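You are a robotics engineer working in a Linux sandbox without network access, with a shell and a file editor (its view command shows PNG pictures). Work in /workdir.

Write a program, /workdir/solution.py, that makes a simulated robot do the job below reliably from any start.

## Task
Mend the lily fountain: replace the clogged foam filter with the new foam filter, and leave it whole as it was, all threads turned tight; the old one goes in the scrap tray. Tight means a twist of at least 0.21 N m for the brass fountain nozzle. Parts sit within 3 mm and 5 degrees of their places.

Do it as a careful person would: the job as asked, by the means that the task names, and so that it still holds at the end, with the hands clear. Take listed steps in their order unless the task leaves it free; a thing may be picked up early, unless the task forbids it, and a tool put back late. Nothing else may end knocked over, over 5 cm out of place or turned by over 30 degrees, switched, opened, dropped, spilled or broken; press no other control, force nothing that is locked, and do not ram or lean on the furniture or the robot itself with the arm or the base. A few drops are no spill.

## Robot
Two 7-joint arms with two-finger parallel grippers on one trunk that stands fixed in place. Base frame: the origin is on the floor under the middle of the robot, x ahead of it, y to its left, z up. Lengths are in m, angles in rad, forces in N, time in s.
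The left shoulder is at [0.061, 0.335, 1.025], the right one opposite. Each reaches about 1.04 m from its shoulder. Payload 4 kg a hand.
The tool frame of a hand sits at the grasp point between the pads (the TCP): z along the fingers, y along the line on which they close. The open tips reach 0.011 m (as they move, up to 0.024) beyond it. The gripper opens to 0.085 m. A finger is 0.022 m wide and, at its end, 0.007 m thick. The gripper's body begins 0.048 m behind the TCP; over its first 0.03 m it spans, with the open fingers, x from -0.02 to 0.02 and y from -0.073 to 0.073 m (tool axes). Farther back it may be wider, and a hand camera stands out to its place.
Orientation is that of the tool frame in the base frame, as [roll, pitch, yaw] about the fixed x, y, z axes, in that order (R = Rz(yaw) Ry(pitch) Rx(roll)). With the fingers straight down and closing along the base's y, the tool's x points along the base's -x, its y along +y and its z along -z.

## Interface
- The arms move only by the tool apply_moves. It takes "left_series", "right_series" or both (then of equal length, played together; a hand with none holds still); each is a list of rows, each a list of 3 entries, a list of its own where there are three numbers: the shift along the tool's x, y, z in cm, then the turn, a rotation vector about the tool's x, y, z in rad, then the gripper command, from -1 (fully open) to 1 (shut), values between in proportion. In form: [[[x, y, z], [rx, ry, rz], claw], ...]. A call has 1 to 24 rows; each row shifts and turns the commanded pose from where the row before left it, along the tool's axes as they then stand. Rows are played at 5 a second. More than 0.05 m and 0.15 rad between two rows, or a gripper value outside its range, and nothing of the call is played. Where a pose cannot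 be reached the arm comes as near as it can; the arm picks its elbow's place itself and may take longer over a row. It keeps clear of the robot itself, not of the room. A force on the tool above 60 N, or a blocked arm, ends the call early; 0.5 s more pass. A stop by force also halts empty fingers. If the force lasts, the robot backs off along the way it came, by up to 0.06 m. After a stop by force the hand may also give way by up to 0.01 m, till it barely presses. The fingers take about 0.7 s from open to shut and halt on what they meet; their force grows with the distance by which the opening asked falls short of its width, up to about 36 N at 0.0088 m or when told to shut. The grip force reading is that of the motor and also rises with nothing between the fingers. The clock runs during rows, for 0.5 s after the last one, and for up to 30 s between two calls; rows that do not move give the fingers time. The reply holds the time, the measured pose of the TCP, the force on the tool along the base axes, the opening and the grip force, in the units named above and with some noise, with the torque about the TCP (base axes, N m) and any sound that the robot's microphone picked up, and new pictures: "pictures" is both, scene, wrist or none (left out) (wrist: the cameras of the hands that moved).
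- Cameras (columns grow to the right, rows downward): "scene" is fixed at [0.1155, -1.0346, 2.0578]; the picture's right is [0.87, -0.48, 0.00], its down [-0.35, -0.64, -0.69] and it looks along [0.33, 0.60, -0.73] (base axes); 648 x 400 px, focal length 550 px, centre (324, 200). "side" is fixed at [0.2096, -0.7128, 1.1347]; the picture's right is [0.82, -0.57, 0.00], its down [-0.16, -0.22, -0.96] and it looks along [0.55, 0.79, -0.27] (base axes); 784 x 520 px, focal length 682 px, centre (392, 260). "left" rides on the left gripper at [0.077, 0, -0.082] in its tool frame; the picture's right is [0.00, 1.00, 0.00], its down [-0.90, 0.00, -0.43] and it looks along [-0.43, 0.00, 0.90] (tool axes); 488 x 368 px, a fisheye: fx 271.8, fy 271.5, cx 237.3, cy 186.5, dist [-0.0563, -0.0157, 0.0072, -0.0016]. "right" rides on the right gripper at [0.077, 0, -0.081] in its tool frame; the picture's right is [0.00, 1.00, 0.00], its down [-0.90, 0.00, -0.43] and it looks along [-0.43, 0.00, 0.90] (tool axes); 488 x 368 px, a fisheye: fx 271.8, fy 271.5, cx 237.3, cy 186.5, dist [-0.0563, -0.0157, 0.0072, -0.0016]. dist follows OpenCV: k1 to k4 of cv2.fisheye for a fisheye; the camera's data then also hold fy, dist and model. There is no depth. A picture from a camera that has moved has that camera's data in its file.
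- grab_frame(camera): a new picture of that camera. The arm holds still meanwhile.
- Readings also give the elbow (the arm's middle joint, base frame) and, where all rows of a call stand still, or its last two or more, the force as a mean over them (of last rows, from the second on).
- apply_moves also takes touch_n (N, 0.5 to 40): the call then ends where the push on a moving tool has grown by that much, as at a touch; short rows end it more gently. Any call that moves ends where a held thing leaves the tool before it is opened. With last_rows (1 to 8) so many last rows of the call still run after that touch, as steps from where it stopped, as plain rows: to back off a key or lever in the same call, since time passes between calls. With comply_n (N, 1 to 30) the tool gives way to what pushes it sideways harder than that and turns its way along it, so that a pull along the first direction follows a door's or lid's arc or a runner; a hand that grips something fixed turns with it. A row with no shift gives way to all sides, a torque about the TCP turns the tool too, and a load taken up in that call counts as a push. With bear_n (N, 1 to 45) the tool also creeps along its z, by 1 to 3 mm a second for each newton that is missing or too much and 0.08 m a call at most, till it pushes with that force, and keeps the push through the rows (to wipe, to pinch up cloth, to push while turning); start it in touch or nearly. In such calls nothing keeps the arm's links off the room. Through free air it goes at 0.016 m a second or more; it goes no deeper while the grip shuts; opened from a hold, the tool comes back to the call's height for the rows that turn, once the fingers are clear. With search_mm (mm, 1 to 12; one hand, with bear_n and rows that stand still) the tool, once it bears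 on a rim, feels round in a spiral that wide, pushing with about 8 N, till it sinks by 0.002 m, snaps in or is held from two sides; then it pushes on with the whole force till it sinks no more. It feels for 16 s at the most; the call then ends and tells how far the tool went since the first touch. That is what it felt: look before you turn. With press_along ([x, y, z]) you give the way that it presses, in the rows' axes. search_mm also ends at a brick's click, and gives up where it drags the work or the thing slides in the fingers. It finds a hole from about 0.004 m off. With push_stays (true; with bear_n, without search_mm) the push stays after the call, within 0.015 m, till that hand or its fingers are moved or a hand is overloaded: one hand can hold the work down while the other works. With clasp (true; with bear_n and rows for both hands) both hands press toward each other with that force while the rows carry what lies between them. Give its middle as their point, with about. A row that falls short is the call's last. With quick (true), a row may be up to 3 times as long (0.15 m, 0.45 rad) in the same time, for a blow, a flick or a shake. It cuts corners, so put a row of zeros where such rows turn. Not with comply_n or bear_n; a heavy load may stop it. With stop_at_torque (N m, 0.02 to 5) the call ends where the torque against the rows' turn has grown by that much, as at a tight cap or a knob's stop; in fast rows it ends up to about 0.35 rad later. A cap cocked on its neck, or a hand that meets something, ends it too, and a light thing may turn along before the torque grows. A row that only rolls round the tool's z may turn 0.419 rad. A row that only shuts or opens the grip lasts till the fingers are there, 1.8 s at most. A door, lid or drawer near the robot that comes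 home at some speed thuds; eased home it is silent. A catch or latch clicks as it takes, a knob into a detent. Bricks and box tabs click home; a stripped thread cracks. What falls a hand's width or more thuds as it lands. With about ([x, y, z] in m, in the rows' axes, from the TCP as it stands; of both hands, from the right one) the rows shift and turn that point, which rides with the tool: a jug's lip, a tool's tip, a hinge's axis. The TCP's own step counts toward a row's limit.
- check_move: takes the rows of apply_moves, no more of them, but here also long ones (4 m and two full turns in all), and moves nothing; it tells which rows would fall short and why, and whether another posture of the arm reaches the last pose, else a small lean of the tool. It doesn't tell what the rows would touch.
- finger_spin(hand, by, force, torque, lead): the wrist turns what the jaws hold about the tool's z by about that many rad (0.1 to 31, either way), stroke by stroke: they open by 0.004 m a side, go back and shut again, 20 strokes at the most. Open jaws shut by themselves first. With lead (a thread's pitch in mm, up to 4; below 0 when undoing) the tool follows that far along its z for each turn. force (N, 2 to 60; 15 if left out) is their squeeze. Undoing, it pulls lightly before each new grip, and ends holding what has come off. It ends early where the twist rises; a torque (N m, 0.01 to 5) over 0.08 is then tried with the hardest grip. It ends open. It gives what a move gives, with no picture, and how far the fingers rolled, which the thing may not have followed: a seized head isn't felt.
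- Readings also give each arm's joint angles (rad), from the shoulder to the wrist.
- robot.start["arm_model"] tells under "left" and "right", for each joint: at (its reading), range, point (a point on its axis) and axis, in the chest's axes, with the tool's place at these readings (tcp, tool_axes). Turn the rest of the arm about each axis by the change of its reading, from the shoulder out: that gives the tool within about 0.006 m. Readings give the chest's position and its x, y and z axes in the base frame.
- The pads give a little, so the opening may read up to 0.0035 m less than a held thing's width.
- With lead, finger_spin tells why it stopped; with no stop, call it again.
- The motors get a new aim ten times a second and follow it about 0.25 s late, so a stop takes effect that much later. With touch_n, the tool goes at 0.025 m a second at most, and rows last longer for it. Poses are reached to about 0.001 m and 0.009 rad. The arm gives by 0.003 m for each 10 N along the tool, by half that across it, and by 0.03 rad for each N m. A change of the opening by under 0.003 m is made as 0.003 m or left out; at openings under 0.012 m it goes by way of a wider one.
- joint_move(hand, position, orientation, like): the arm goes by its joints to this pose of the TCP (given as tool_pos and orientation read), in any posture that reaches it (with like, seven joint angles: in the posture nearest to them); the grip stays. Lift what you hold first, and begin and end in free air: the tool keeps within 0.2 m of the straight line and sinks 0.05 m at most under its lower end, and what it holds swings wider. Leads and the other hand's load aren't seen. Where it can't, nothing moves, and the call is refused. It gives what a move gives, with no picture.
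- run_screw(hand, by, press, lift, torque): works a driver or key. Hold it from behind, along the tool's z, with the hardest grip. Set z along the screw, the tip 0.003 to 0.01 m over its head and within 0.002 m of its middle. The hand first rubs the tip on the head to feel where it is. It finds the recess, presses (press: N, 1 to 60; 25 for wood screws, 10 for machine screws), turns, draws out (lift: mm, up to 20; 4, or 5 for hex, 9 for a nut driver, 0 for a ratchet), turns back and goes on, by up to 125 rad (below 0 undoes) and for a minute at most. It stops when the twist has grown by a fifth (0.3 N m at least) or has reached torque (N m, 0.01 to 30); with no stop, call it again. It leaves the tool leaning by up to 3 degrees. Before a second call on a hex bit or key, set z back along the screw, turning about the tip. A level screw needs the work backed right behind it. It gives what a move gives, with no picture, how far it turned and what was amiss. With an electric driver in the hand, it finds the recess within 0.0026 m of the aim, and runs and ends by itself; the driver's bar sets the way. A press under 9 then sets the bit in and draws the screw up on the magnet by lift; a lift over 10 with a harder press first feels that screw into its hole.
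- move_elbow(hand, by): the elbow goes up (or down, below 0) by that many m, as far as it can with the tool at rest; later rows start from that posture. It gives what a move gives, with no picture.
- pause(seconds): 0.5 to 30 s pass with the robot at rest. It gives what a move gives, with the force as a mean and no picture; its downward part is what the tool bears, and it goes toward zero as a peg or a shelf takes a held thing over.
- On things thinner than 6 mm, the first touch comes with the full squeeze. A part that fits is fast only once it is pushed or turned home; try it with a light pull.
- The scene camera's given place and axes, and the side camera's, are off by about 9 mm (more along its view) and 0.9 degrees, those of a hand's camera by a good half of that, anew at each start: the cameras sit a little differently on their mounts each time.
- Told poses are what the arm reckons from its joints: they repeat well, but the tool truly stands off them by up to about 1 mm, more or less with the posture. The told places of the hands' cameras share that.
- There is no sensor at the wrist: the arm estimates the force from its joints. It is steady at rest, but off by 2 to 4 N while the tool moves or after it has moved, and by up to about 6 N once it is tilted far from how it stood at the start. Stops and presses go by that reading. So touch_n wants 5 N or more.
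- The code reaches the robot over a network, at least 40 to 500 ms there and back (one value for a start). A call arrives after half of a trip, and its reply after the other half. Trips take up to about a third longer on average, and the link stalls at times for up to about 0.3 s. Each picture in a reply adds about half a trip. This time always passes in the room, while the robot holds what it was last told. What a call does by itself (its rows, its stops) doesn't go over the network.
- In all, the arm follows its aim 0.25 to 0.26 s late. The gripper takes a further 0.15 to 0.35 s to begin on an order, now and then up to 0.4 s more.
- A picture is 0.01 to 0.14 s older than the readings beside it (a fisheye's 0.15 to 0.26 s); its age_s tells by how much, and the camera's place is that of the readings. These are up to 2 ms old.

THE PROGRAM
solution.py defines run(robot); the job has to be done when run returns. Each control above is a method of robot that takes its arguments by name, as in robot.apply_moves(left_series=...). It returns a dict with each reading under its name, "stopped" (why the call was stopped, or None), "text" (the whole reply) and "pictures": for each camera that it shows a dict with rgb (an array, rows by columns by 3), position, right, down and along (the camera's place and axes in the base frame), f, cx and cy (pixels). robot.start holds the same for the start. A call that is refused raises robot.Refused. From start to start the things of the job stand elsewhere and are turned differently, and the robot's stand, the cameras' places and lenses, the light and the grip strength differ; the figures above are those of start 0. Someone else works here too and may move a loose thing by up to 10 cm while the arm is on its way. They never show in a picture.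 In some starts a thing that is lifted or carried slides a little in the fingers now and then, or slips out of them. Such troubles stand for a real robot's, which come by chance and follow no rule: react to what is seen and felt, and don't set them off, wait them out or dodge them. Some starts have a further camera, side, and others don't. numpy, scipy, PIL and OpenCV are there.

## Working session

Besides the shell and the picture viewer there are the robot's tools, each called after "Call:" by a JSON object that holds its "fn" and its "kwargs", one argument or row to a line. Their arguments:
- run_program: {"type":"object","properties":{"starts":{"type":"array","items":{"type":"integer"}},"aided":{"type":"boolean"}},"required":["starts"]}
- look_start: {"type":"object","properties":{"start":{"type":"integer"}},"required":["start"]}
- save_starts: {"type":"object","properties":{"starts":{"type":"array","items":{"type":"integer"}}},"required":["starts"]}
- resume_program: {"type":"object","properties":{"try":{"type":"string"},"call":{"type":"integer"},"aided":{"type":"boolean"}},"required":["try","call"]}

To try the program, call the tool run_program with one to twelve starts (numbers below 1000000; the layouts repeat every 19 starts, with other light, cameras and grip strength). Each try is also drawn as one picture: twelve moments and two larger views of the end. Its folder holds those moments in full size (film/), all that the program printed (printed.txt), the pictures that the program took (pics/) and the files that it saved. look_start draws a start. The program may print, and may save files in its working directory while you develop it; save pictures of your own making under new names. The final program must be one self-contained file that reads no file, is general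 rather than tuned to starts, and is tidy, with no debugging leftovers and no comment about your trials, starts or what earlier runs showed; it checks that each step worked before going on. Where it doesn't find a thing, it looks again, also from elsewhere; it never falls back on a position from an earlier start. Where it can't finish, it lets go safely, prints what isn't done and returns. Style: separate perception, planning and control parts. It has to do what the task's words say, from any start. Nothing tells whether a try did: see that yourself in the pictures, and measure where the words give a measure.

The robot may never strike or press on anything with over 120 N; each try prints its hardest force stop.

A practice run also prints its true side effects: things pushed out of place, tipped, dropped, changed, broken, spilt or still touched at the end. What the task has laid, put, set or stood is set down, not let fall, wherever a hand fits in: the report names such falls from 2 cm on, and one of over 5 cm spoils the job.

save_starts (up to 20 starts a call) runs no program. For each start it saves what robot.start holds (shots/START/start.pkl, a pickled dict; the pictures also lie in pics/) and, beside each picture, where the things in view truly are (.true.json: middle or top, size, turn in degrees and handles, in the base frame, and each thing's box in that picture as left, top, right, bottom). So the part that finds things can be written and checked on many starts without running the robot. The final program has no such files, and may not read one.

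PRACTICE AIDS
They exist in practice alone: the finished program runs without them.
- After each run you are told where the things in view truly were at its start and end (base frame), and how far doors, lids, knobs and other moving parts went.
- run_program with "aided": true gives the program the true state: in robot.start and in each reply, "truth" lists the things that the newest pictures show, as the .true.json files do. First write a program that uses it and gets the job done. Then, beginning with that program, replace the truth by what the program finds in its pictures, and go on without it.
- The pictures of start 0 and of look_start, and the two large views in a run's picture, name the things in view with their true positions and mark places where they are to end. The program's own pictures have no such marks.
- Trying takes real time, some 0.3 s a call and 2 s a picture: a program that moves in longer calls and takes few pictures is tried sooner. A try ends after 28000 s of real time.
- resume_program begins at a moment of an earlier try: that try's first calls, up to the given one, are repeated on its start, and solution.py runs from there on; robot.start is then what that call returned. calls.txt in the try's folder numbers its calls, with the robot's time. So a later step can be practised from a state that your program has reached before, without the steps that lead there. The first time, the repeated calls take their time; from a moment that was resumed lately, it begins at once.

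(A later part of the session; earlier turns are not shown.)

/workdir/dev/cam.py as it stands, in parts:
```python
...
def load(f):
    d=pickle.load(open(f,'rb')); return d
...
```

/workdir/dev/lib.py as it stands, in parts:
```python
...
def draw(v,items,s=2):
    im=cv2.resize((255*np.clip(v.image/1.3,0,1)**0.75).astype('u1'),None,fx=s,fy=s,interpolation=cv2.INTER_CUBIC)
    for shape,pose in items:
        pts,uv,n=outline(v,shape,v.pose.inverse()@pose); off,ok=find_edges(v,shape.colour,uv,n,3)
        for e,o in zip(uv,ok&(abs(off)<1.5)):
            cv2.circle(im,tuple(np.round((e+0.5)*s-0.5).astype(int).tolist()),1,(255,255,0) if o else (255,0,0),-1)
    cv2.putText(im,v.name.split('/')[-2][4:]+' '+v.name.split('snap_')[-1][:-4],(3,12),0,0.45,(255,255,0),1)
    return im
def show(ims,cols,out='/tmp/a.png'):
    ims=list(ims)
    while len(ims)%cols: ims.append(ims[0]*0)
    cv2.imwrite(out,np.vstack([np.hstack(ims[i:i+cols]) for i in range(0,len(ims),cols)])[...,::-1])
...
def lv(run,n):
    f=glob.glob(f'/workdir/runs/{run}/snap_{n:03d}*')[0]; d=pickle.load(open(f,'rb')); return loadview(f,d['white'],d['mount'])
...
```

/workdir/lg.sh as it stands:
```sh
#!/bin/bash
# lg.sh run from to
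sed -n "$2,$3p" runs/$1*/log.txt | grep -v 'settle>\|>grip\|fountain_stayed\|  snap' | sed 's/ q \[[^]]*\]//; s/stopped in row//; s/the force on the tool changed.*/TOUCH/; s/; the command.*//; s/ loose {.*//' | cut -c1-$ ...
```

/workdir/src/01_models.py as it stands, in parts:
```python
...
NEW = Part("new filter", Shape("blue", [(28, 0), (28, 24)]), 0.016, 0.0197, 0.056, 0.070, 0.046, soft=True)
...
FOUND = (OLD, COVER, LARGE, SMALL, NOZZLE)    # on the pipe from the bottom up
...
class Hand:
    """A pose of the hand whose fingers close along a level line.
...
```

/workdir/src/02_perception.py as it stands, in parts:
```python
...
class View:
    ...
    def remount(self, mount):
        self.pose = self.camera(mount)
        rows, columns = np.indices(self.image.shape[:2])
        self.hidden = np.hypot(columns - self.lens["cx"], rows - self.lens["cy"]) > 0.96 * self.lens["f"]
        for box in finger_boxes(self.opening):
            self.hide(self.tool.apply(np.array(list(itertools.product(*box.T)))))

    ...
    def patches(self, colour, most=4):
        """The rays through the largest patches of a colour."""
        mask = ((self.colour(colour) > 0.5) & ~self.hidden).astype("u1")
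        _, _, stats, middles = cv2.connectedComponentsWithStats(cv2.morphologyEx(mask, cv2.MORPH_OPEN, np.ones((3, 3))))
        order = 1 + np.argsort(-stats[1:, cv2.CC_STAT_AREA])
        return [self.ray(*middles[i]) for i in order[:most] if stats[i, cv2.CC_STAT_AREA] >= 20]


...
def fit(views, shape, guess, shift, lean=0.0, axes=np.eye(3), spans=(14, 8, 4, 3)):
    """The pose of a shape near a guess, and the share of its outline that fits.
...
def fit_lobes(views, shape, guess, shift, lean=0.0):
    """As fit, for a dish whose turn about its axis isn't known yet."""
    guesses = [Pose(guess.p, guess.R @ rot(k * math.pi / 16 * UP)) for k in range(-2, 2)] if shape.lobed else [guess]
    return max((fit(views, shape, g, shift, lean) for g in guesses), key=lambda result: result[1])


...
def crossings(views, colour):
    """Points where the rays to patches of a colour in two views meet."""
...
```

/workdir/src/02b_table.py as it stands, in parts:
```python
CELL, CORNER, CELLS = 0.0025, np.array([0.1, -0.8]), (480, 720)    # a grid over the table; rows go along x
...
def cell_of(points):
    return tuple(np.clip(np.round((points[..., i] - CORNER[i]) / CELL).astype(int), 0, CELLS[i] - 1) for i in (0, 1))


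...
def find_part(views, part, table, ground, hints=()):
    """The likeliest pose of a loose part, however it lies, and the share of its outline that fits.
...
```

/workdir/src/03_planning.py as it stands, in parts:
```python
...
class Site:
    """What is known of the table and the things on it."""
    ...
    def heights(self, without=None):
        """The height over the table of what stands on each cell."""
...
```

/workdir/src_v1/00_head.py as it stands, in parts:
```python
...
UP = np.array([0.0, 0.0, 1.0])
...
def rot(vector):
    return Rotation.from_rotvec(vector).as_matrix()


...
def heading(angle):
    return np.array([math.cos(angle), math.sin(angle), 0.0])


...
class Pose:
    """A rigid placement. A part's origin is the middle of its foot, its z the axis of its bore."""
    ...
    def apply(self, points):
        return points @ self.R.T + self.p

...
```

Call:
{"fn": "run_program", "kwargs": {
  "starts": [0,2,3,4,5,6,7,8,9,10,11,12],
  "aided": true
}}

```text
start 0: the program ran to its end; ended at 762 s after 423 calls; force stops 2, the hardest at 67 N; side effects: none; picture: runs/013_start0/film.png
truly, at the start (base frame, m): fountain basin middle [0.623, -0.029, 0.826], turned -83.0 degrees; new foam filter middle [0.694, 0.31, 0.752], turned -90.0 degrees; pump cover middle [0.623, -0.029, 0.785], turned -83.0 degrees; large lily dish middle [0.623, -0.029, 0.836], turned -83.0 degrees; small lily dish middle [0.623, -0.029, 0.879], turned -83.0 degrees; brass fountain nozzle middle [0.623, -0.029, 0.916], turned -83.0 degrees; scrap top [0.722, -0.259, 0.744], turned -58.0 degrees
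truly, at the end (base frame, m): fountain basin middle [0.623, -0.029, 0.826], turned -83.0 degrees; new foam filter middle [0.694, 0.31, 0.752], turned -90.0 degrees; pump cover middle [0.623, -0.029, 0.785], turned -83.0 degrees; large lily dish middle [0.623, -0.029, 0.836], turned -83.0 degrees; small lily dish middle [0.623, -0.029, 0.879], turned -80.0 degrees; brass fountain nozzle middle [0.68, 0.119, 0.757], turned -34.0 degrees; scrap top [0.722, -0.259, 0.744], turned -58.0 degrees
The small dish has slipped out of the fingers.
Trying again: the hand doesn't get to its place.
The large dish has slipped out of the fingers.
The pump cover has slipped out of the fingers.
The clogged filter has slipped out of the fingers.
Trying again: the new filter can't be found.
Trying again: the new filter can't be found.
Trying again: the new filter can't be found.
Trying again: the new filter can't be found.
Not done: the new filter can't be found.

start 2: the program ran to its end; ended at 237 s after 142 calls; force stops 4, the hardest at 64 N; side effects: none; picture: runs/013_start2/film.png
truly, at the start (base frame, m): fountain basin middle [0.732, 0.145, 0.826], turned -88.0 degrees; new foam filter middle [0.564, 0.368, 0.752], turned 5.0 degrees; pump cover middle [0.732, 0.145, 0.785], turned -88.0 degrees; large lily dish middle [0.732, 0.145, 0.836], turned -88.0 degrees; small lily dish middle [0.732, 0.145, 0.879], turned -88.0 degrees; brass fountain nozzle middle [0.732, 0.145, 0.916], turned -88.0 degrees; scrap top [0.738, -0.079, 0.744], turned -92.0 degrees; scrap tray middle [0.738, -0.079, 0.751], turned -92.0 degrees
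truly, at the end (base frame, m): fountain basin middle [0.732, 0.145, 0.826], turned -88.0 degrees; new foam filter middle [0.564, 0.368, 0.752], turned 5.0 degrees; pump cover middle [0.732, 0.145, 0.785], turned -89.0 degrees; large lily dish middle [0.732, 0.145, 0.836], turned -161.0 degrees; small lily dish middle [0.7, 0.319, 0.76], turned -76.0 degrees; brass fountain nozzle middle [0.76, 0.148, 0.837], turned -126.0 degrees; scrap top [0.738, -0.079, 0.744], turned -92.0 degrees
The nozzle has slipped out of the fingers.
The large dish has slipped out of the fingers.
Trying again: the hand doesn't get to its place.
The pump cover has slipped out of the fingers.
Trying again: the hand doesn't get to its place.
The clogged filter has slipped out of the fingers.
Trying again: the nozzle can't be reached.
Trying again: the nozzle can't be reached.
Trying again: the nozzle can't be reached.
Not done: the nozzle can't be reached.

start 3: the program ran to its end; ended at 132 s after 72 calls; force stops 0; side effects: ff spout is still touched; picture: runs/013_start3/film.png
truly, at the start (base frame, m): fountain basin middle [0.712, 0.135, 0.826], turned -60.0 degrees; new foam filter middle [0.707, 0.409, 0.752], turned -63.0 degrees; pump cover middle [0.712, 0.135, 0.785], turned -60.0 degrees; large lily dish middle [0.712, 0.135, 0.836], turned -60.0 degrees; small lily dish middle [0.712, 0.135, 0.879], turned -60.0 degrees; brass fountain nozzle middle [0.712, 0.135, 0.916], turned -60.0 degrees; scrap top [0.794, -0.12, 0.744], turned -127.0 degrees
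truly, at the end (base frame, m): fountain basin middle [0.733, 0.121, 0.826], turned -59.0 degrees; new foam filter middle [0.707, 0.409, 0.752], turned -63.0 degrees; pump cover middle [0.733, 0.121, 0.785], turned -58.0 degrees; large lily dish middle [0.734, 0.121, 0.836], turned -61.0 degrees; small lily dish middle [0.733, 0.121, 0.879], turned -62.0 degrees; brass fountain nozzle middle [0.596, 0.214, 0.839], turned 40.0 degrees; scrap top [0.794, -0.12, 0.744], turned -127.0 degrees; scrap tray middle [0.794, -0.12, 0.751], turned -127.0 degrees; lily fountain leaflet middle [1.039, 0.147, 0.873], turned -79.0 degrees
Trying again: something is in the way of the nozzle.
Trying again: there is no room for the nozzle.
Trying again: there is no room for the nozzle.
Trying again: there is no room for the nozzle.
Trying again: there is no room for the nozzle.
Not done: there is no room for the nozzle.
The hand couldn't withdraw: there is no room for the nozzle.

start 4: the program ran to its end; ended at 548 s after 359 calls; force stops 0; side effects: none; picture: runs/013_start4/film.png
truly, at the start (base frame, m): fountain basin middle [0.579, 0.007, 0.826], turned -86.0 degrees; new foam filter middle [0.464, 0.182, 0.752], turned -88.0 degrees; pump cover middle [0.579, 0.007, 0.785], turned -86.0 degrees; large lily dish middle [0.579, 0.007, 0.836], turned -86.0 degrees; small lily dish middle [0.579, 0.007, 0.879], turned -86.0 degrees; brass fountain nozzle middle [0.579, 0.007, 0.916], turned -86.0 degrees; scrap top [0.576, -0.212, 0.744], turned -92.0 degrees; scrap tray middle [0.576, -0.212, 0.751], turned -92.0 degrees
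truly, at the end (base frame, m): fountain basin middle [0.579, 0.007, 0.826], turned -86.0 degrees; new foam filter middle [0.578, 0.007, 0.768], turned -112.0 degrees; pump cover middle [0.579, 0.007, 0.785], turned -85.0 degrees; large lily dish middle [0.579, 0.007, 0.836], turned -85.0 degrees; small lily dish middle [0.58, 0.007, 0.879], turned -87.0 degrees; brass fountain nozzle middle [0.579, 0.007, 0.916], turned 93.0 degrees; clogged foam filter middle [0.574, -0.21, 0.756], turned -98.0 degrees; scrap top [0.576, -0.212, 0.744], turned -92.0 degrees
The fountain is mended and the clogged filter is in the scrap tray.

start 5: the program ran to its end; ended at 655 s after 363 calls; force stops 0; side effects: none; picture: runs/013_start5/film.png
truly, at the start (base frame, m): fountain basin middle [0.562, 0.024, 0.826], turned -127.0 degrees; new foam filter middle [0.563, 0.263, 0.752], turned -62.0 degrees; pump cover middle [0.562, 0.024, 0.785], turned -127.0 degrees; large lily dish middle [0.562, 0.024, 0.836], turned -127.0 degrees; small lily dish middle [0.562, 0.024, 0.879], turned -127.0 degrees; brass fountain nozzle middle [0.562, 0.024, 0.916], turned -127.0 degrees; scrap top [0.661, -0.262, 0.744], turned -81.0 degrees
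truly, at the end (base frame, m): fountain basin middle [0.561, 0.025, 0.826], turned -127.0 degrees; new foam filter middle [0.561, 0.025, 0.768], turned -81.0 degrees; pump cover middle [0.562, 0.025, 0.785], turned -134.0 degrees; large lily dish middle [0.561, 0.024, 0.836], turned -128.0 degrees; small lily dish middle [0.561, 0.025, 0.879], turned -128.0 degrees; brass fountain nozzle middle [0.561, 0.025, 0.916], turned 30.0 degrees; clogged foam filter middle [0.658, -0.263, 0.756], turned -145.0 degrees; scrap top [0.661, -0.262, 0.744], turned -81.0 degrees
The fountain is mended and the clogged filter is in the scrap tray.

start 6: the program ran to its end; ended at 142 s after 77 calls; force stops 1, the hardest at 105 N; side effects: ff spout is still touched; picture: runs/013_start6/film.png
truly, at the start (base frame, m): fountain basin middle [0.719, 0.105, 0.826], turned -90.0 degrees; new foam filter middle [0.691, 0.277, 0.752], turned -129.0 degrees; pump cover middle [0.719, 0.105, 0.785], turned -90.0 degrees; large lily dish middle [0.719, 0.105, 0.836], turned -90.0 degrees; small lily dish middle [0.719, 0.105, 0.879], turned -90.0 degrees; brass fountain nozzle middle [0.719, 0.105, 0.916], turned -90.0 degrees; scrap top [0.611, -0.104, 0.744], turned -74.0 degrees; scrap tray middle [0.611, -0.104, 0.751], turned -74.0 degrees
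truly, at the end (base frame, m): fountain basin middle [0.719, 0.105, 0.826], turned -90.0 degrees; new foam filter middle [0.691, 0.277, 0.752], turned -129.0 degrees; pump cover middle [0.719, 0.105, 0.785], turned -90.0 degrees; large lily dish middle [0.719, 0.105, 0.836], turned -90.0 degrees; small lily dish middle [0.719, 0.105, 0.879], turned -90.0 degrees; brass fountain nozzle middle [0.585, 0.181, 0.835], turned 37.0 degrees; scrap top [0.611, -0.104, 0.744], turned -74.0 degrees; scrap tray middle [0.611, -0.104, 0.751], turned -74.0 degrees; lily fountain leaflet middle [0.957, 0.17, 0.873], turned -88.0 degrees
Trying again: something is in the way of the nozzle.
Trying again: there is no room for the nozzle.
Trying again: there is no room for the nozzle.
Trying again: there is no room for the nozzle.
Trying again: there is no room for the nozzle.
Not done: there is no room for the nozzle.
The hand couldn't withdraw: there is no room for the nozzle.

start 7: the program ran to its end; ended at 291 s after 195 calls; force stops 0; side effects: ff filter is still touched; picture: runs/013_start7/film.png
truly, at the start (base frame, m): fountain basin middle [0.581, 0.164, 0.826], turned -98.0 degrees; new foam filter middle [0.631, 0.357, 0.752], turned -43.0 degrees; pump cover middle [0.581, 0.164, 0.785], turned -98.0 degrees; large lily dish middle [0.581, 0.164, 0.836], turned -98.0 degrees; small lily dish middle [0.581, 0.164, 0.879], turned -98.0 degrees; brass fountain nozzle middle [0.581, 0.164, 0.916], turned -98.0 degrees; scrap top [0.562, -0.159, 0.744], turned -88.0 degrees; scrap tray middle [0.562, -0.159, 0.751], turned -88.0 degrees
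truly, at the end (base frame, m): fountain basin middle [0.581, 0.164, 0.826], turned -98.0 degrees; new foam filter middle [0.633, 0.356, 0.752], turned -46.0 degrees; pump cover middle [0.479, 0.421, 0.769], turned -54.0 degrees; large lily dish middle [0.739, 0.421, 0.762], turned -73.0 degrees; small lily dish middle [0.659, 0.0, 0.76], turned -110.0 degrees; brass fountain nozzle middle [0.48, 0.039, 0.757], turned 36.0 degrees; clogged foam filter middle [0.557, -0.161, 0.756], turned -124.0 degrees; scrap top [0.562, -0.159, 0.744], turned -88.0 degrees; lily fountain leaflet middle [0.838, 0.081, 0.873], turned -91.0 degrees
            ~~~~~~~~~^^^^^^^^^^^^^^^^^^^^^^^^^^^^^^^^^^^^^^^^^^^^^^^^^^^^^^^^^^^^^^^
  File "solution.py", line 966, in note
    raise Lost
<run_path>.Lost

During handling of the above exception, another exception occurred:

Traceback (most recent call last):
  File "solution.py", line 1687, in run
    try: _run(_Robot(robot))
         ~~~~^^^^^^^^^^^^^^^
  File "solution.py", line 1605, in run
    mender.mend()
    ~~~~~~~~~~~^^
  File "solution.py", line 1582, in mend
    part = self.part or self.site.stack[-1]
                        ~~~~~~~~~~~~~~~^^^^
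IndexError: list index out of range

start 8: the program ran to its end; ended at 140 s after 84 calls; force stops 1, the hardest at 89 N; side effects: ff spout is still touched; picture: runs/013_start8/film.png
truly, at the start (base frame, m): fountain basin middle [0.535, 0.113, 0.826], turned -80.0 degrees; new foam filter middle [0.592, 0.412, 0.752], turned -14.0 degrees; pump cover middle [0.535, 0.113, 0.785], turned -80.0 degrees; large lily dish middle [0.535, 0.113, 0.836], turned -80.0 degrees; small lily dish middle [0.535, 0.113, 0.879], turned -80.0 degrees; brass fountain nozzle middle [0.535, 0.113, 0.916], turned -80.0 degrees; scrap top [0.502, -0.114, 0.744], turned -80.0 degrees; scrap tray middle [0.502, -0.114, 0.751], turned -80.0 degrees
truly, at the end (base frame, m): fountain basin middle [0.534, 0.11, 0.826], turned -80.0 degrees; new foam filter middle [0.592, 0.412, 0.752], turned -14.0 degrees; pump cover middle [0.534, 0.11, 0.785], turned -80.0 degrees; large lily dish middle [0.534, 0.11, 0.836], turned -82.0 degrees; small lily dish middle [0.534, 0.11, 0.879], turned -79.0 degrees; brass fountain nozzle middle [0.588, 0.274, 0.851], turned 11.0 degrees; scrap top [0.502, -0.114, 0.744], turned -80.0 degrees; lily fountain leaflet middle [0.889, 0.208, 0.873], turned -74.0 degrees; scrap tray middle [0.502, -0.114, 0.751], turned -80.0 degrees
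Trying again: something is in the way of the nozzle.
Trying again: there is no room for the nozzle.
Trying again: there is no room for the nozzle.
Trying again: there is no room for the nozzle.
Trying again: there is no room for the nozzle.
Not done: there is no room for the nozzle.
The hand couldn't withdraw: there is no room for the nozzle.

start 9: the program ran to its end; ended at 126 s after 70 calls; force stops 0; side effects: ff spout is still touched; picture: runs/013_start9/film.png
truly, at the start (base frame, m): fountain basin middle [0.692, 0.1, 0.826], turned -71.0 degrees; new foam filter middle [0.583, 0.311, 0.752], turned 49.0 degrees; pump cover middle [0.692, 0.1, 0.785], turned -71.0 degrees; large lily dish middle [0.692, 0.1, 0.836], turned -71.0 degrees; small lily dish middle [0.692, 0.1, 0.879], turned -71.0 degrees; brass fountain nozzle middle [0.692, 0.1, 0.916], turned -71.0 degrees; scrap top [0.723, -0.137, 0.744], turned -87.0 degrees
truly, at the end (base frame, m): fountain basin middle [0.692, 0.1, 0.826], turned -71.0 degrees; new foam filter middle [0.583, 0.311, 0.752], turned 49.0 degrees; pump cover middle [0.692, 0.1, 0.785], turned -71.0 degrees; large lily dish middle [0.692, 0.1, 0.836], turned -71.0 degrees; small lily dish middle [0.692, 0.1, 0.879], turned -71.0 degrees; brass fountain nozzle middle [0.756, 0.242, 0.82], turned -15.0 degrees; scrap top [0.723, -0.137, 0.744], turned -87.0 degrees; lily fountain leaflet middle [0.965, -0.028, 0.873], turned -89.0 degrees; scrap tray middle [0.723, -0.137, 0.751], turned -87.0 degrees
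Trying again: something is in the way of the nozzle.
Trying again: there is no room for the nozzle.
Trying again: there is no room for the nozzle.
Trying again: there is no room for the nozzle.
Trying again: there is no room for the nozzle.
Not done: there is no room for the nozzle.
The hand couldn't withdraw: there is no room for the nozzle.

start 10: the program ran to its end; ended at 623 s after 371 calls; force stops 0; side effects: none; picture: runs/013_start10/film.png
truly, at the start (base frame, m): fountain basin middle [0.655, 0.171, 0.826], turned -102.0 degrees; new foam filter middle [0.664, 0.346, 0.752], turned 112.0 degrees; pump cover middle [0.655, 0.171, 0.785], turned -102.0 degrees; large lily dish middle [0.655, 0.171, 0.836], turned -102.0 degrees; small lily dish middle [0.655, 0.171, 0.879], turned -102.0 degrees; brass fountain nozzle middle [0.655, 0.171, 0.916], turned -102.0 degrees; scrap top [0.545, -0.106, 0.744], turned -103.0 degrees; scrap tray middle [0.545, -0.106, 0.751], turned -103.0 degrees
truly, at the end (base frame, m): fountain basin middle [0.655, 0.171, 0.826], turned -102.0 degrees; new foam filter middle [0.655, 0.171, 0.768], turned 92.0 degrees; pump cover middle [0.655, 0.172, 0.785], turned -100.0 degrees; large lily dish middle [0.655, 0.171, 0.836], turned -101.0 degrees; small lily dish middle [0.655, 0.171, 0.879], turned -96.0 degrees; brass fountain nozzle middle [0.655, 0.171, 0.916], turned 87.0 degrees; clogged foam filter middle [0.544, -0.106, 0.756], turned -128.0 degrees; scrap top [0.545, -0.106, 0.744], turned -103.0 degrees; scrap tray middle [0.545, -0.106, 0.751], turned -103.0 degrees
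The fountain is mended and the clogged filter is in the scrap tray.

start 11: the program ran to its end; ended at 613 s after 381 calls; force stops 0; side effects: none; picture: runs/013_start11/film.png
truly, at the start (base frame, m): fountain basin middle [0.582, 0.135, 0.826], turned -37.0 degrees; new foam filter middle [0.618, 0.365, 0.752], turned 109.0 degrees; pump cover middle [0.582, 0.135, 0.785], turned -37.0 degrees; large lily dish middle [0.582, 0.135, 0.836], turned -37.0 degrees; small lily dish middle [0.582, 0.135, 0.879], turned -37.0 degrees; brass fountain nozzle middle [0.582, 0.135, 0.916], turned -37.0 degrees; scrap top [0.652, -0.115, 0.744], turned -104.0 degrees; scrap tray middle [0.652, -0.115, 0.751], turned -104.0 degrees
truly, at the end (base frame, m): fountain basin middle [0.582, 0.135, 0.826], turned -37.0 degrees; new foam filter middle [0.581, 0.134, 0.768], turned 86.0 degrees; pump cover middle [0.582, 0.134, 0.785], turned -37.0 degrees; large lily dish middle [0.582, 0.134, 0.836], turned -37.0 degrees; small lily dish middle [0.582, 0.135, 0.879], turned -40.0 degrees; brass fountain nozzle middle [0.582, 0.135, 0.916], turned 51.0 degrees; clogged foam filter middle [0.647, -0.114, 0.756], turned -54.0 degrees; scrap top [0.652, -0.115, 0.744], turned -104.0 degrees
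The fountain is mended and the clogged filter is in the scrap tray.

start 12: the program ran to its end; ended at 228 s after 117 calls; force stops 1, the hardest at 74 N; side effects: ff spout is still touched; picture: runs/013_start12/film.png
truly, at the start (base frame, m): fountain basin middle [0.58, 0.153, 0.826], turned -104.0 degrees; new foam filter middle [0.473, 0.38, 0.752], turned 167.0 degrees; pump cover middle [0.58, 0.153, 0.785], turned -104.0 degrees; large lily dish middle [0.58, 0.153, 0.836], turned -104.0 degrees; small lily dish middle [0.58, 0.153, 0.879], turned -104.0 degrees; brass fountain nozzle middle [0.58, 0.153, 0.916], turned -104.0 degrees; scrap top [0.561, -0.118, 0.744], turned -94.0 degrees; scrap tray middle [0.561, -0.118, 0.751], turned -94.0 degrees
truly, at the end (base frame, m): fountain basin middle [0.578, 0.138, 0.826], turned -110.0 degrees; new foam filter middle [0.473, 0.38, 0.752], turned 167.0 degrees; pump cover middle [0.578, 0.139, 0.785], turned -110.0 degrees; large lily dish middle [0.579, 0.139, 0.836], turned -130.0 degrees; small lily dish middle [0.578, 0.139, 0.879], turned -128.0 degrees; brass fountain nozzle middle [0.659, 0.282, 0.853], turned 28.0 degrees; scrap top [0.561, -0.118, 0.744], turned -94.0 degrees; lily fountain leaflet middle [0.843, 0.215, 0.873], turned -83.0 degrees; scrap tray middle [0.561, -0.118, 0.751], turned -94.0 degrees
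Trying again: something is in the way of the nozzle.
Trying again: there is no room for the nozzle.
Trying again: there is no room for the nozzle.
Trying again: there is no room for the nozzle.
Trying again: there is no room for the nozzle.
Not done: there is no room for the nozzle.
The hand couldn't withdraw: there is no room for the nozzle.
```

```bash
cd /workdir; for k in 6 3 9 8; do echo == $k; n=$(grep -n 'STEP' runs/013_start$k/log.txt | head -1 | cut -d: -f1); sed -n "$((n-1)),$((n+11))p" runs/013_start$k/log.txt | grep -v ' snap\|fit in' | cut -c1-250; done
```

```text
== 6
#70 128s unscrew>shift 2 [0.7194, 0.1035, 0.9408] F [0.7, -0.5, -2.4] w 0.0276 36.5 q [ 0.4  1.2  0.6  0.1 -0.6  1.9 -2.6] 
  =step STEP call 70 hold nozzle stack ['clogg', 'pump ', 'large', 'small'] loose {'new f': [692.0, 277.0, 740.0]}
#71 134s travel>follow 21 [0.5801, 0.1801, 0.7773] F [0.3, 0.8, 0.0] w 0.0276 36.6 q [ 0.6  0.9  0.5  1.5 -0.5  0.9 -2.1] 
  =check_load nozzle held [ 0.2 -0.5 22.7] tilt -0.00 err [ 0.8  0.9 -0.9] lean 0/1
#74 138s set_down>follow 13 [0.5835, 0.1845, 0.7807] F [2.0, -2.9, 1.3] w 0.0276 37.0 q [-1.   1.7 -1.2  2.1 -0.5 -0.4 -0.9] stopped in row 12 : the force on the tool passed its limit at 105 N (the readings are from after the stop); the commanded pos
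#75 140s lower>shift 11 5 [0.5832, 0.1849, 0.7773] F [-0.5, -0.5, -3.5] w 0.0276 36.9 q [-1.   1.7 -1.2  2.1 -0.5 -0.4 -0.9] stopped in row 3 : the force on the tool changed by as much as was asked; the commanded pose now lies on the row's line, as f
#76 141s lower>shift 10 8 [0.5834, 0.185, 0.7768] F [-0.2, -1.6, -1.7] w 0.0276 37.7 q [-1.   1.7 -1.2  2.1 -0.5 -0.4 -0.9] stopped in row 4 : the force on the tool changed by as much as was asked; the commanded pose now lies on the row's line, as fa
#77 142s set_down>shift 3 [0.5822, 0.1853, 0.8358] F [0.1, -1.0, -4.4] w 0.0276 36.7 q [-1.   1.5 -1.3  2.1 -0.6 -0.3 -1. ] 
  !step Failure('something is in the way of the nozzle')
  !step Failure('there is no room for the nozzle')
  !step Failure('there is no room for the nozzle')
== 3
#65 119s unscrew>shift 2 [0.7119, 0.1348, 0.9409] F [-0.3, 0.5, -1.5] w 0.0281 37.5 q [ 0.4  1.1  0.5  0.5 -0.5  1.7 -2.4] 
  =step STEP call 65 hold nozzle stack ['clogg', 'pump ', 'large', 'small'] loose {'new f': [706.0, 408.0, 740.0]}
#66 124s travel>follow 19 [0.5796, 0.2208, 0.7792] F [0.5, -0.3, -0.3] w 0.0281 38.0 q [ 0.5  0.9  0.5  1.5 -0.5  0.9 -2.2] 
  =check_load nozzle held [ 0.9  0.  22.7] tilt 0.02 err [-0.9  1.3  0.3] lean 1/1
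#69 128s set_down>follow 12 [0.5947, 0.212, 0.7878] F [-16.1, 8.5, 17.8] w 0.0281 38.1 q [ 0.5  1.4  0.4  0.5 -0.   1.9 -2.6] 
#70 129s lower>shift 14 5 [0.5952, 0.2123, 0.7882] F [-6.5, 3.3, 2.0] w 0.0281 37.6 q [ 0.5  1.3  0.4  0.5 -0.   1.9 -2.6] stopped in row 3 : the force on the tool changed by as much as was asked; the commanded pose now lies on the row's line, as far
#71 131s lower>shift 14 8 [0.5969, 0.2124, 0.7852] F [-3.8, 0.6, 0.8] w 0.0281 37.7 q [ 0.5  1.3  0.4  0.6 -0.   1.8 -2.6] stopped in row 5 : the force on the tool changed by as much as was asked; the commanded pose now lies on the row's line, as far
#72 132s set_down>shift 3 [0.5979, 0.2116, 0.8444] F [0.7, -0.8, -2.1] w 0.0281 37.6 q [ 0.5  1.3  0.4  0.5 -0.   1.9 -2.6] 
  !step Failure('something is in the way of the nozzle')
  !step Failure('there is no room for the nozzle')
  !step Failure('there is no room for the nozzle')
== 9
#63 114s unscrew>shift 2 [0.6914, 0.0994, 0.94] F [-0.4, 0.2, 0.0] w 0.0276 48.6 q [ 0.5  1.   0.6  0.6 -0.5  1.6 -2.4] 
  =step STEP call 63 hold nozzle stack ['clogg', 'pump ', 'large', 'small'] loose {'new f': [581.0, 309.0, 741.0]}
#64 118s travel>follow 19 [0.7598, 0.2408, 0.7781] F [-1.2, 1.9, 0.2] w 0.0276 49.3 q [ 0.2  1.3  0.5  0.6 -0.5  1.4 -1.7] 
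  =check_load nozzle held [ 0.5 -0.5 23.4] tilt 0.01 err [-0.6  0.5  1. ] lean 1/0
#67 121s set_down>follow 12 [0.7589, 0.2393, 0.7751] F [1.2, 1.6, 1.8] w 0.0276 48.8 q [ 0.3  1.5  0.7  0.  -0.3  1.7 -1.9] 
#68 123s lower>shift 9 5 [0.7588, 0.2394, 0.7671] F [0.4, 1.7, 2.6] w 0.0276 48.4 q [ 0.3  1.5  0.7  0.1 -0.4  1.7 -1.9] stopped in row 5 : the force on the tool changed by as much as was asked; the commanded pose now lies on the row's line, as far a
#69 124s lower>shift 7 8 [0.7586, 0.24, 0.7666] F [0.3, 2.1, 2.0] w 0.0276 49.1 q [ 0.3  1.5  0.7  0.1 -0.4  1.7 -1.9] stopped in row 4 : the force on the tool changed by as much as was asked; the commanded pose now lies on the row's line, as far alo
#70 126s set_down>shift 4 [0.7562, 0.2395, 0.8267] F [-1.2, 0.6, -1.3] w 0.0276 48.7 q [ 0.3  1.4  1.   0.  -0.6  1.8 -1.9] 
  !step Failure('something is in the way of the nozzle')
  !step Failure('there is no room for the nozzle')
  !step Failure('there is no room for the nozzle')
== 8
#77 127s unscrew>shift 2 [0.5346, 0.1134, 0.9405] F [0.7, -0.6, -2.3] w 0.0275 40.5 q [ 1.1  1.   1.5  1.4 -1.   1.6 -1.2] 
  =step STEP call 77 hold nozzle stack ['clogg', 'pump ', 'large', 'small'] loose {'new f': [591.0, 412.0, 740.0]}
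#78 132s travel>follow 18 [0.5793, 0.261, 0.7792] F [-1.0, -1.0, 0.0] w 0.0275 40.6 q [ 0.8  1.2  1.3  1.6 -1.2  1.3 -0.7] 
  =check_load nozzle held [ 1.6 -0.3 23.2] tilt 0.02 err [0.1 2.  1.7] lean 1/1
#81 136s set_down>follow 12 [0.5875, 0.2696, 0.8009] F [1.9, 2.0, 2.7] w 0.0275 40.9 q [ 1.1  1.5  1.5  1.5 -0.8  1.2 -1.2] stopped in row 9 : the force on the tool passed its limit at 89 N (the readings are from after the stop); the commanded pose i
#82 137s lower>shift 18 5 [0.5882, 0.2709, 0.798] F [0.3, 0.3, 1.9] w 0.0275 40.7 q [ 1.1  1.5  1.5  1.5 -0.8  1.2 -1.2] stopped in row 4 : the force on the tool changed by as much as was asked; the commanded pose now lies on the row's line, as far a
#83 138s lower>shift 17 8 [0.5884, 0.2715, 0.7972] F [0.3, 0.8, 1.5] w 0.0275 40.4 q [ 1.1  1.5  1.5  1.5 -0.8  1.2 -1.2] stopped in row 3 : the force on the tool changed by as much as was asked; the commanded pose now lies on the row's line, as far 
#84 140s set_down>shift 3 [0.5865, 0.2689, 0.8565] F [0.8, -1.2, -1.1] w 0.0275 40.9 q [ 1.1  1.4  1.6  1.5 -0.7  1.2 -1.2] 
  !step Failure('something is in the way of the nozzle')
  !step Failure('there is no room for the nozzle')
  !step Failure('there is no room for the nozzle')
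```

```bash
cd /workdir; k=0; n=$(grep -n 'STEP' runs/013_start$k/log.txt | head -1 | cut -d: -f1); ./lg.sh 013_start0 $n $((n+85)) 200; echo; echo == 7; n=$(wc -l < runs/013_start7/log.txt); ./lg.sh 013_start7 $((n-62)) $((n-45)) 200
```

```text
  =step STEP call 103 hold nozzle stack ['clogg', 'pump ', 'large', 'small']
#104 190s travel>follow 18 [0.6794, 0.1202, 0.7792] F [-0.1, -1.0, -0.8] w 0.0275 36.1 
     fit in near: sup 0.78 d [0.1 0.8 0.7]
  =check_load nozzle held [ 0.8  0.2 24.4] tilt 0.02 err [0.7 0.5 1.1] lean 2/0
#107 193s set_down>follow 1 [0.6805, 0.1198, 0.7742] F [0.1, -0.7, -0.4] w 0.0275 35.8 
#108 194s lower>shift 5 5 [0.6805, 0.1201, 0.7654] F [0.0, -1.2, 0.1] w 0.0275 35.3  5 : TOUCH
#110 197s set_down>shift 3 [0.6796, 0.1204, 0.8257] F [-0.5, 0.7, -2.6] w 0.0367 0.0 
     fit in set_down: sup 0.92 d [-0.2 -0.1 -0.3]
  =record nozzle [680.6 120.1 740.7] err [0.8 0.6 0.7] lean 2/0
  =step STEP call 112 hold None stack ['clogg', 'pump ', 'large', 'small']
#113 204s travel>follow 24 [0.5999, 0.2266, 0.9831] F [1.0, -1.0, -0.7] w 0.0367 0.0 
#114 209s travel>follow 24 [0.508, 0.3486, 1.0701] F [-1.2, -0.5, -1.8] w 0.0367 0.1 
#115 210s travel>follow 2 [0.5003, 0.3586, 1.0804] F [-1.1, -0.6, -1.8] w 0.0367 0.1 
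#118 214s travel>follow 8 [0.489, 0.1201, 1.0907] F [0.2, 0.7, -0.1] w 0.0367 0.1 
#121 218s travel>follow 8 [0.4512, -0.1189, 1.0803] F [-0.9, -0.4, -0.1] w 0.0367 0.0 
     find_part in search: sup 0.00 
#124 222s travel>follow 8 [0.629, -0.0303, 0.9718] F [-1.0, -0.9, -0.2] w 0.0367 0.1 
#127 227s travel>follow 12 [0.6282, -0.0265, 0.973] F [-0.9, -0.4, 0.7] w 0.0367 0.1 
#130 235s travel>follow 24 [0.6262, -0.0308, 0.9249] F [0.3, -1.3, -1.1] w 0.0367 0.1 
#131 240s travel>follow 22 [0.6242, -0.034, 0.9729] F [-0.8, -0.1, 0.3] w 0.0367 0.1 
     find_part in search: sup 0.00 
#134 246s travel>follow 24 [0.5925, 0.1785, 0.9866] F [0.0, -1.4, -1.4] w 0.0367 0.0 
#135 252s travel>follow 24 [0.5589, 0.4006, 1.0001] F [0.4, -0.9, -0.5] w 0.0367 0.0 
#136 253s travel>follow 1 [0.558, 0.4098, 1.0011] F [-1.2, 0.4, -0.5] w 0.0367 0.0 
#139 257s travel>follow 9 [0.5509, 0.1703, 1.0094] F [-0.8, -0.6, -0.1] w 0.0367 0.1 
#142 260s travel>follow 8 [0.5102, -0.0698, 0.9992] F [0.0, 0.1, -0.3] w 0.0367 0.1 
     find_part in search: sup 0.00 
#146 265s travel>follow 8 [0.6193, -0.0294, 0.9598] F [-1.0, 0.6, 0.8] w 0.05 0.2 
#149 267s slide_off>follow 1 [0.6187, -0.0284, 0.9385] F [-1.2, 0.8, -0.1] w 0.05 0.0 
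#150 270s lower>shift 8 8 [0.6186, -0.029, 0.8989] F [-1.1, 0.9, 1.0] w 0.05 0.0 
     fit in near: sup 0.81 d [-0.  -0.1  0.4]
  =check_load small dish held [23.4 -0.1 32.3] tilt 0.75 err [ 1.  -0.6 -0.1] lean 0/0
#158 277s slide_off>shift 5 [0.6185, -0.0278, 0.9461] F [-0.9, 0.3, 0.1] w 0.0147 0.1  4 : the held thing left the tool
  !step Lost()
#160 283s travel>follow 16 [0.4995, 0.3597, 1.0804] F [-1.4, -1.1, -0.8] w 0.05 0.1 
#163 287s travel>follow 8 [0.4905, 0.1212, 1.0896] F [0.1, -0.6, -0.8] w 0.05 0.2 
#166 291s travel>follow 8 [0.4496, -0.12, 1.081] F [-0.8, -0.8, -1.2] w 0.05 0.1 
     find_part in search: sup 0.00 
#169 295s travel>follow 8 [0.628, -0.0317, 0.9728] F [0.0, 1.0, -0.1] w 0.05 0.0 
#172 300s travel>follow 11 [0.6279, -0.0272, 0.9734] F [-0.4, -0.1, -0.8] w 0.05 0.2 
#175 306s travel>follow 24 [0.6274, -0.03, 0.9242] F [0.3, -1.4, 0.4] w 0.05 0.0 
#176 312s travel>follow 22 [0.6253, -0.033, 0.9734] F [-0.9, 0.7, -1.0] w 0.05 0.0 
     find_part in search: sup 0.00 
#179 318s travel>follow 24 [0.593, 0.1796, 0.9865] F [0.9, -1.7, -0.3] w 0.05 0.1 
#180 324s travel>follow 24 [0.56, 0.4006, 0.9993] F [-1.0, -0.3, -0.5] w 0.05 0.2 
#181 325s travel>follow 1 [0.5586, 0.4099, 0.9999] F [0.0, -1.8, 0.0] w 0.05 0.0 
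#184 328s travel>follow 9 [0.5499, 0.169, 1.009] F [-1.4, 0.3, 0.0] w 0.05 0.0 
#187 333s travel>follow 8 [0.5101, -0.069, 1.0001] F [-1.0, -1.2, -0.1] w 0.05 0.1 
     find_part in search: sup 0.00 
#190 338s travel>follow 11 [0.6191, -0.0295, 0.9181] F [-0.8, 0.7, 0.9] w 0.05 0.1 
#193 340s slide_off>follow 1 [0.6186, -0.0285, 0.8968] F [-1.6, 0.7, 2.1] w 0.05 0.0 

== 7
  =record clogged filter [ 558.  -162.9  743.6] err [ 0.9 -1.9 -0.4] lean 1/0
#183 273s travel>follow 8 [0.5617, -0.1641, 0.9237] F [1.0, -0.3, 0.2] w 0.0651 0.1 
  =locate_tray [ 560.  -157.5  739.7] [-2.   1.5 -4.3]
  =step STEP call 185 hold None stack []
#187 282s travel>follow 24 [0.6239, 0.3341, 0.8299] F [-2.5, 0.3, 0.6] w 0.0699 0.1 
#188 283s travel>follow 1 [0.6258, 0.3537, 0.8249] F [-1.9, 0.0, 0.0] w 0.0699 0.0 
     fit in still_there: sup 0.97 d [1.2 0.6 0. ]
  =still_there new filter True err [ 1.5 -1.2 -0.2] lean 0/0
#191 285s pick_up>follow 1 [0.6281, 0.3522, 0.8049] F [-0.7, 0.7, 1.3] w 0.0699 0.0 
#192 288s lower>shift 11 7 [0.6282, 0.3531, 0.7652] F [-0.4, 0.8, 1.3] w 0.0699 0.0 
     fit in still_there: sup 0.92 d [0.1 0.1 0. ]
  =still_there new filter True err [ 1.6 -1.1 -0.2] lean 0/0
  !step Lost()
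```

```bash
cd /workdir; grep -n '^#19[3-6]' runs/013_start7/log.txt | cut -c1-260; sed -n '/^ *19[3-6]/p' runs/013_start7/calls.txt | cut -c1-250; head -22 runs/013_start0/log.txt | grep -v snap | cut -c1-170; cat >> dev/lib.py <<'E'
PN={p.name:p for p in (NEW,*FOUND)}
def loadsite(f):
    d=pickle.load(open(f,'rb')); P=lambda x:None if x is None else Pose(*x)
    un=lambda a:np.unpackbits(a)[:CELLS[0]*CELLS[1]].reshape(CELLS)
    s=Site(d['foot'],{PN[k]:P(v) for k,v in d['homes'].items()},un(d['top'])>0); s.top=un(d['top']); s.ground=un(d['ground'])>0
    s.stack=[PN[k] for k in d['stack']]; s.loose={PN[k]:P(v) for k,v in d['loose'].items()}; s.tray=P(d['tray']); s.d=d
    s.hand=Hand(*d['hand']); s.part=d['part'] and PN[d['part']]; s.held=P(d['held']); return s
def states(run): return sorted(glob.glob(f'/workdir/runs/{run}/state_*.pkl'))
def sitemap(s):
    h=s.heights(); im=np.dstack([np.clip(h/0.2,0,1)**0.5*255,s.ground*90,s.top*90]).astype('u1'); return np.ascontiguousarray(im[::-1,::-1][100:420,100:620])
E
cat > /tmp/t2.py <<'E'
exec(open('/workdir/dev/lib.py').read())
ims=[draw(lv('013_start0',n),[],1) for n in (1,2,3)]
s=loadsite(states('013_start0')[0]); m=sitemap(s); ims.append(cv2.resize(m,(488,368)))
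show(ims,2)
E
python3 /tmp/t2.py
```

```text
227:#195 291s close_on>grip 1 [0.628, 0.353, 0.7644] F [-0.4, 0.7, 1.6] w 0.0467 3.0 q [ 0.9  1.2  1.1  2.1  0.8 -0.5  1.2] stopped in row 1 : the held thing left the tool; the commanded pose is now the measured one
193 289.0 s pause
194 289.1 s grab_frame
195 291.4 s apply_moves
#1 4s mend>move_other_aside 7 [0.4436, 0.1224, 1.0802] F [-0.9, -0.4, -0.7] w 0.0853 0.0 q [ 0.1  0.3 -0.5  1.4  0.2  1.5  2.5] 
#2 6s overview>follow 6 [0.499, 0.3604, 1.0797] F [-0.8, 0.9, -0.3] w 0.0853 0.2 q [-0.3  0.2 -0.4  1.5  0.1  1.3  2.8] 
#5 9s overview>follow 6 [0.4902, 0.1195, 1.091] F [-1.0, -1.1, -1.6] w 0.0853 0.1 q [ 0.1  0.3 -0.5  1.4  0.3  1.4  2.5] 
#8 12s overview>follow 6 [0.4499, -0.1204, 1.08] F [-0.7, -0.6, -0.7] w 0.0853 0.0 q [ 0.7  0.7 -0.6  0.9  0.5  1.6  2.2] 
  =calibrate mount [  0.4   0.3   0.6   2.6   3.2 -14.2] foot [624.9 -27.  738. ] [ 1.9  2.  -2.5] sup 0.70
#11 16s survey>follow 6 [0.5493, 0.0212, 1.0088] F [-0.8, -0.3, -0.4] w 0.0853 0.0 q [ 0.3  0.5 -0.6  1.4  0.5  1.1  2.5] 
#14 21s survey>follow 11 [0.5661, 0.0118, 0.9881] F [-0.9, -0.3, -0.9] w 0.0853 0.0 q [ 0.5  0.8 -0.2  0.9  0.3  1.5  1.3] 
#17 25s survey>follow 11 [0.6082, -0.0163, 0.9882] F [-2.1, 1.0, 0.9] w 0.0853 0.1 q [ 0.5  0.6 -0.3  1.5  0.8  0.8  2. ] 
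  =calibrate mount [ -2.2  -0.5  -0.5   1.9   3.8 -12.8] foot [623.7 -29.2 738.9] [ 0.7 -0.2 -1.6] sup 0.74
     find_part in survey: sup 0.00 
#20 34s travel>follow 15 [0.502, 0.3584, 1.0787] F [-0.8, 0.2, -0.5] w 0.0853 0.1 q [-0.4  0.2 -0.4  1.5  0.1  1.3  2.8] 
#23 38s travel>follow 8 [0.4892, 0.1195, 1.0904] F [-0.9, 0.2, -0.6] w 0.0853 0.0 q [ 0.1  0.4 -0.6  1.4  0.3  1.4  2.5] 
#26 43s travel>follow 8 [0.4505, -0.1192, 1.0812] F [-1.0, 0.6, -0.9] w 0.0853 0.0 q [ 0.7  0.7 -0.5  0.9  0.4  1.6  2.2] 
```

View /tmp/a.png

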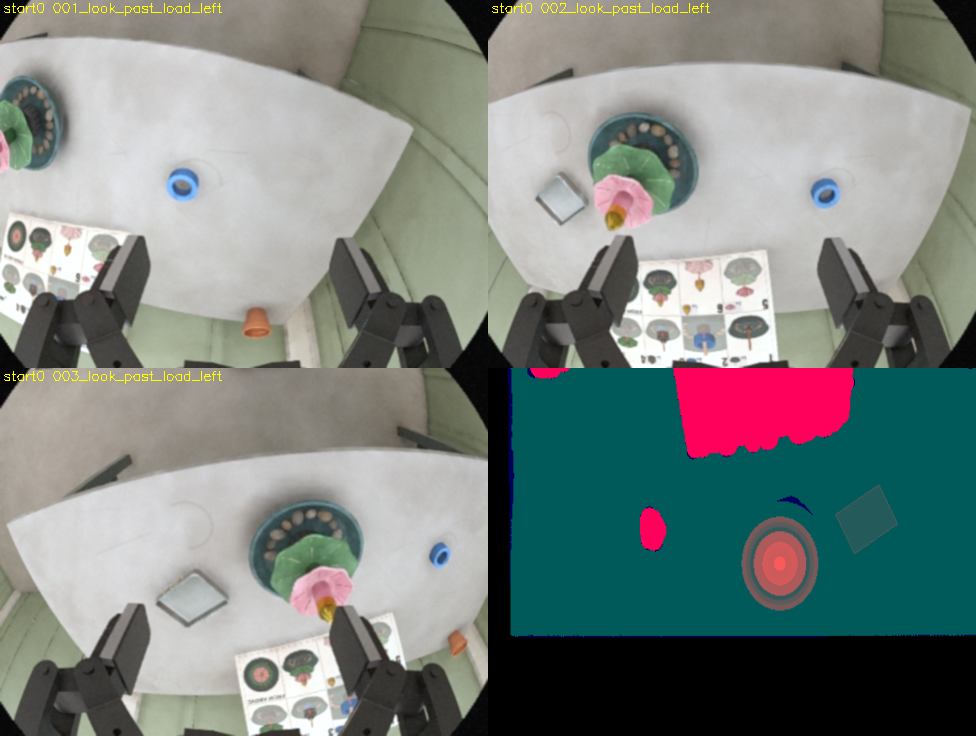

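```bash
cd /workdir; cat > /tmp/t2.py <<'E'
exec(open('/workdir/dev/lib.py').read())
s=loadsite(states('013_start0')[0]); vs=[lv('013_start0',n) for n in (1,2,3)]
for v in vs: v.remount(s.d['mount'])
print([len(v.patches('blue')) for v in vs], np.array(crossings(vs,'blue'))*1000)
g=Pose(np.array([0.694,0.31,0.74]))
for turn in (np.eye(3),rot([math.pi,0,0])):
  p,su=fit(vs,NEW.shape,Pose(g.p+0.012*UP-0.012*turn[:,2],turn),0.01,(0.3,0.3,0.3),spans=(14,8,4)); print(p.p*1000,p.lean,su)
  p,su=fit_lobes(vs,NEW.shape,p,0.005,(0.2,0.2,0.2)); print(p.p*1000,p.lean,su, (s.top>0)[cell_of(p.p)])
print(find_part(vs,NEW,s.table,s.top>0))
E
python3 /tmp/t2.py
```

```text
[1, 3, 1] [[694.8 310.  750.1]
 [693.8 310.1 751.6]
 [692.7 308.7 753. ]]
[693.7 309.6 739.3] 0.04276346075213862 0.9545454545454546
[693.8 309.5 739.4] 0.03736252044216903 0.9659090909090909 True
[694.7 309.9 763.3] 3.098829192835468 0.9545454545454546
[694.5 310.1 763.3] 3.1042301331394033 0.9659090909090909 True
(None, 0.0)
```

```bash
cd /workdir; cat >> /tmp/t2.py <<'E'
shape=NEW.shape; middles=crossings(vs,'blue')
turns = [np.eye(3), rot([math.pi, 0, 0])] + [rot(math.pi / 2 * heading(k * math.pi / 4)) for k in range(8)]
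for turn in turns:
    p,su=fit(vs,shape,Pose(middles[0] - shape.height / 2 * turn[:, 2], turn), 0.01, (0.3, 0.3, 0.3), spans=(14, 8, 4)); q,s2=fit_lobes(vs, shape, p, 0.005, (0.2, 0.2, 0.2))
    print(p.p*1000,round(p.lean,2),round(su,2),round(s2,2),(q.apply(shape.points)[:,2].min()-s.table)*1000)
E
python3 /tmp/t2.py | tail -10; grep -h 'find_part in survey' runs/013*/log.txt | tr '\n' ' '
```

```text
[693.8 309.6 739.3] 0.04 0.95 0.97 -0.5226949562340266
[694.6 309.9 763.3] 3.1 0.95 0.97 -0.5226949585017682
[691.8 318.5 753.5] 1.56 0.57 0.6 -10.89636347013412
[685.  312.8 758.7] 2.23 0.94 0.93 -16.48340558725947
[682.5 309.3 755.5] 1.94 0.96 0.96 -18.08135494554486
[686.  303.4 757.9] 2.13 0.96 0.95 -17.03525786113591
[692.1 294.5 753.9] 1.59 0.57 0.6 -10.896363470179082
[702.8 306.5 744. ] 0.91 0.94 0.93 -16.4834055873585
[704.9 310.3 746.9] 1.2 0.96 0.96 -18.0813549443849
[702.  315.9 745.1] 1.01 0.96 0.94 -16.925858797868898
     find_part in survey: sup 0.00       find_part in survey: sup 0.99       find_part in survey: sup 0.98       find_part in survey: sup 0.00       find_part in survey: sup 0.93       find_part in survey: sup 0.93       find_part in survey: sup 0.99       find_part in survey: sup 1.00       find_part in survey: sup 0.98       find_part in survey: sup 0.91       find_part in survey: sup 0.95       find_part in survey: sup 0.98  
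```

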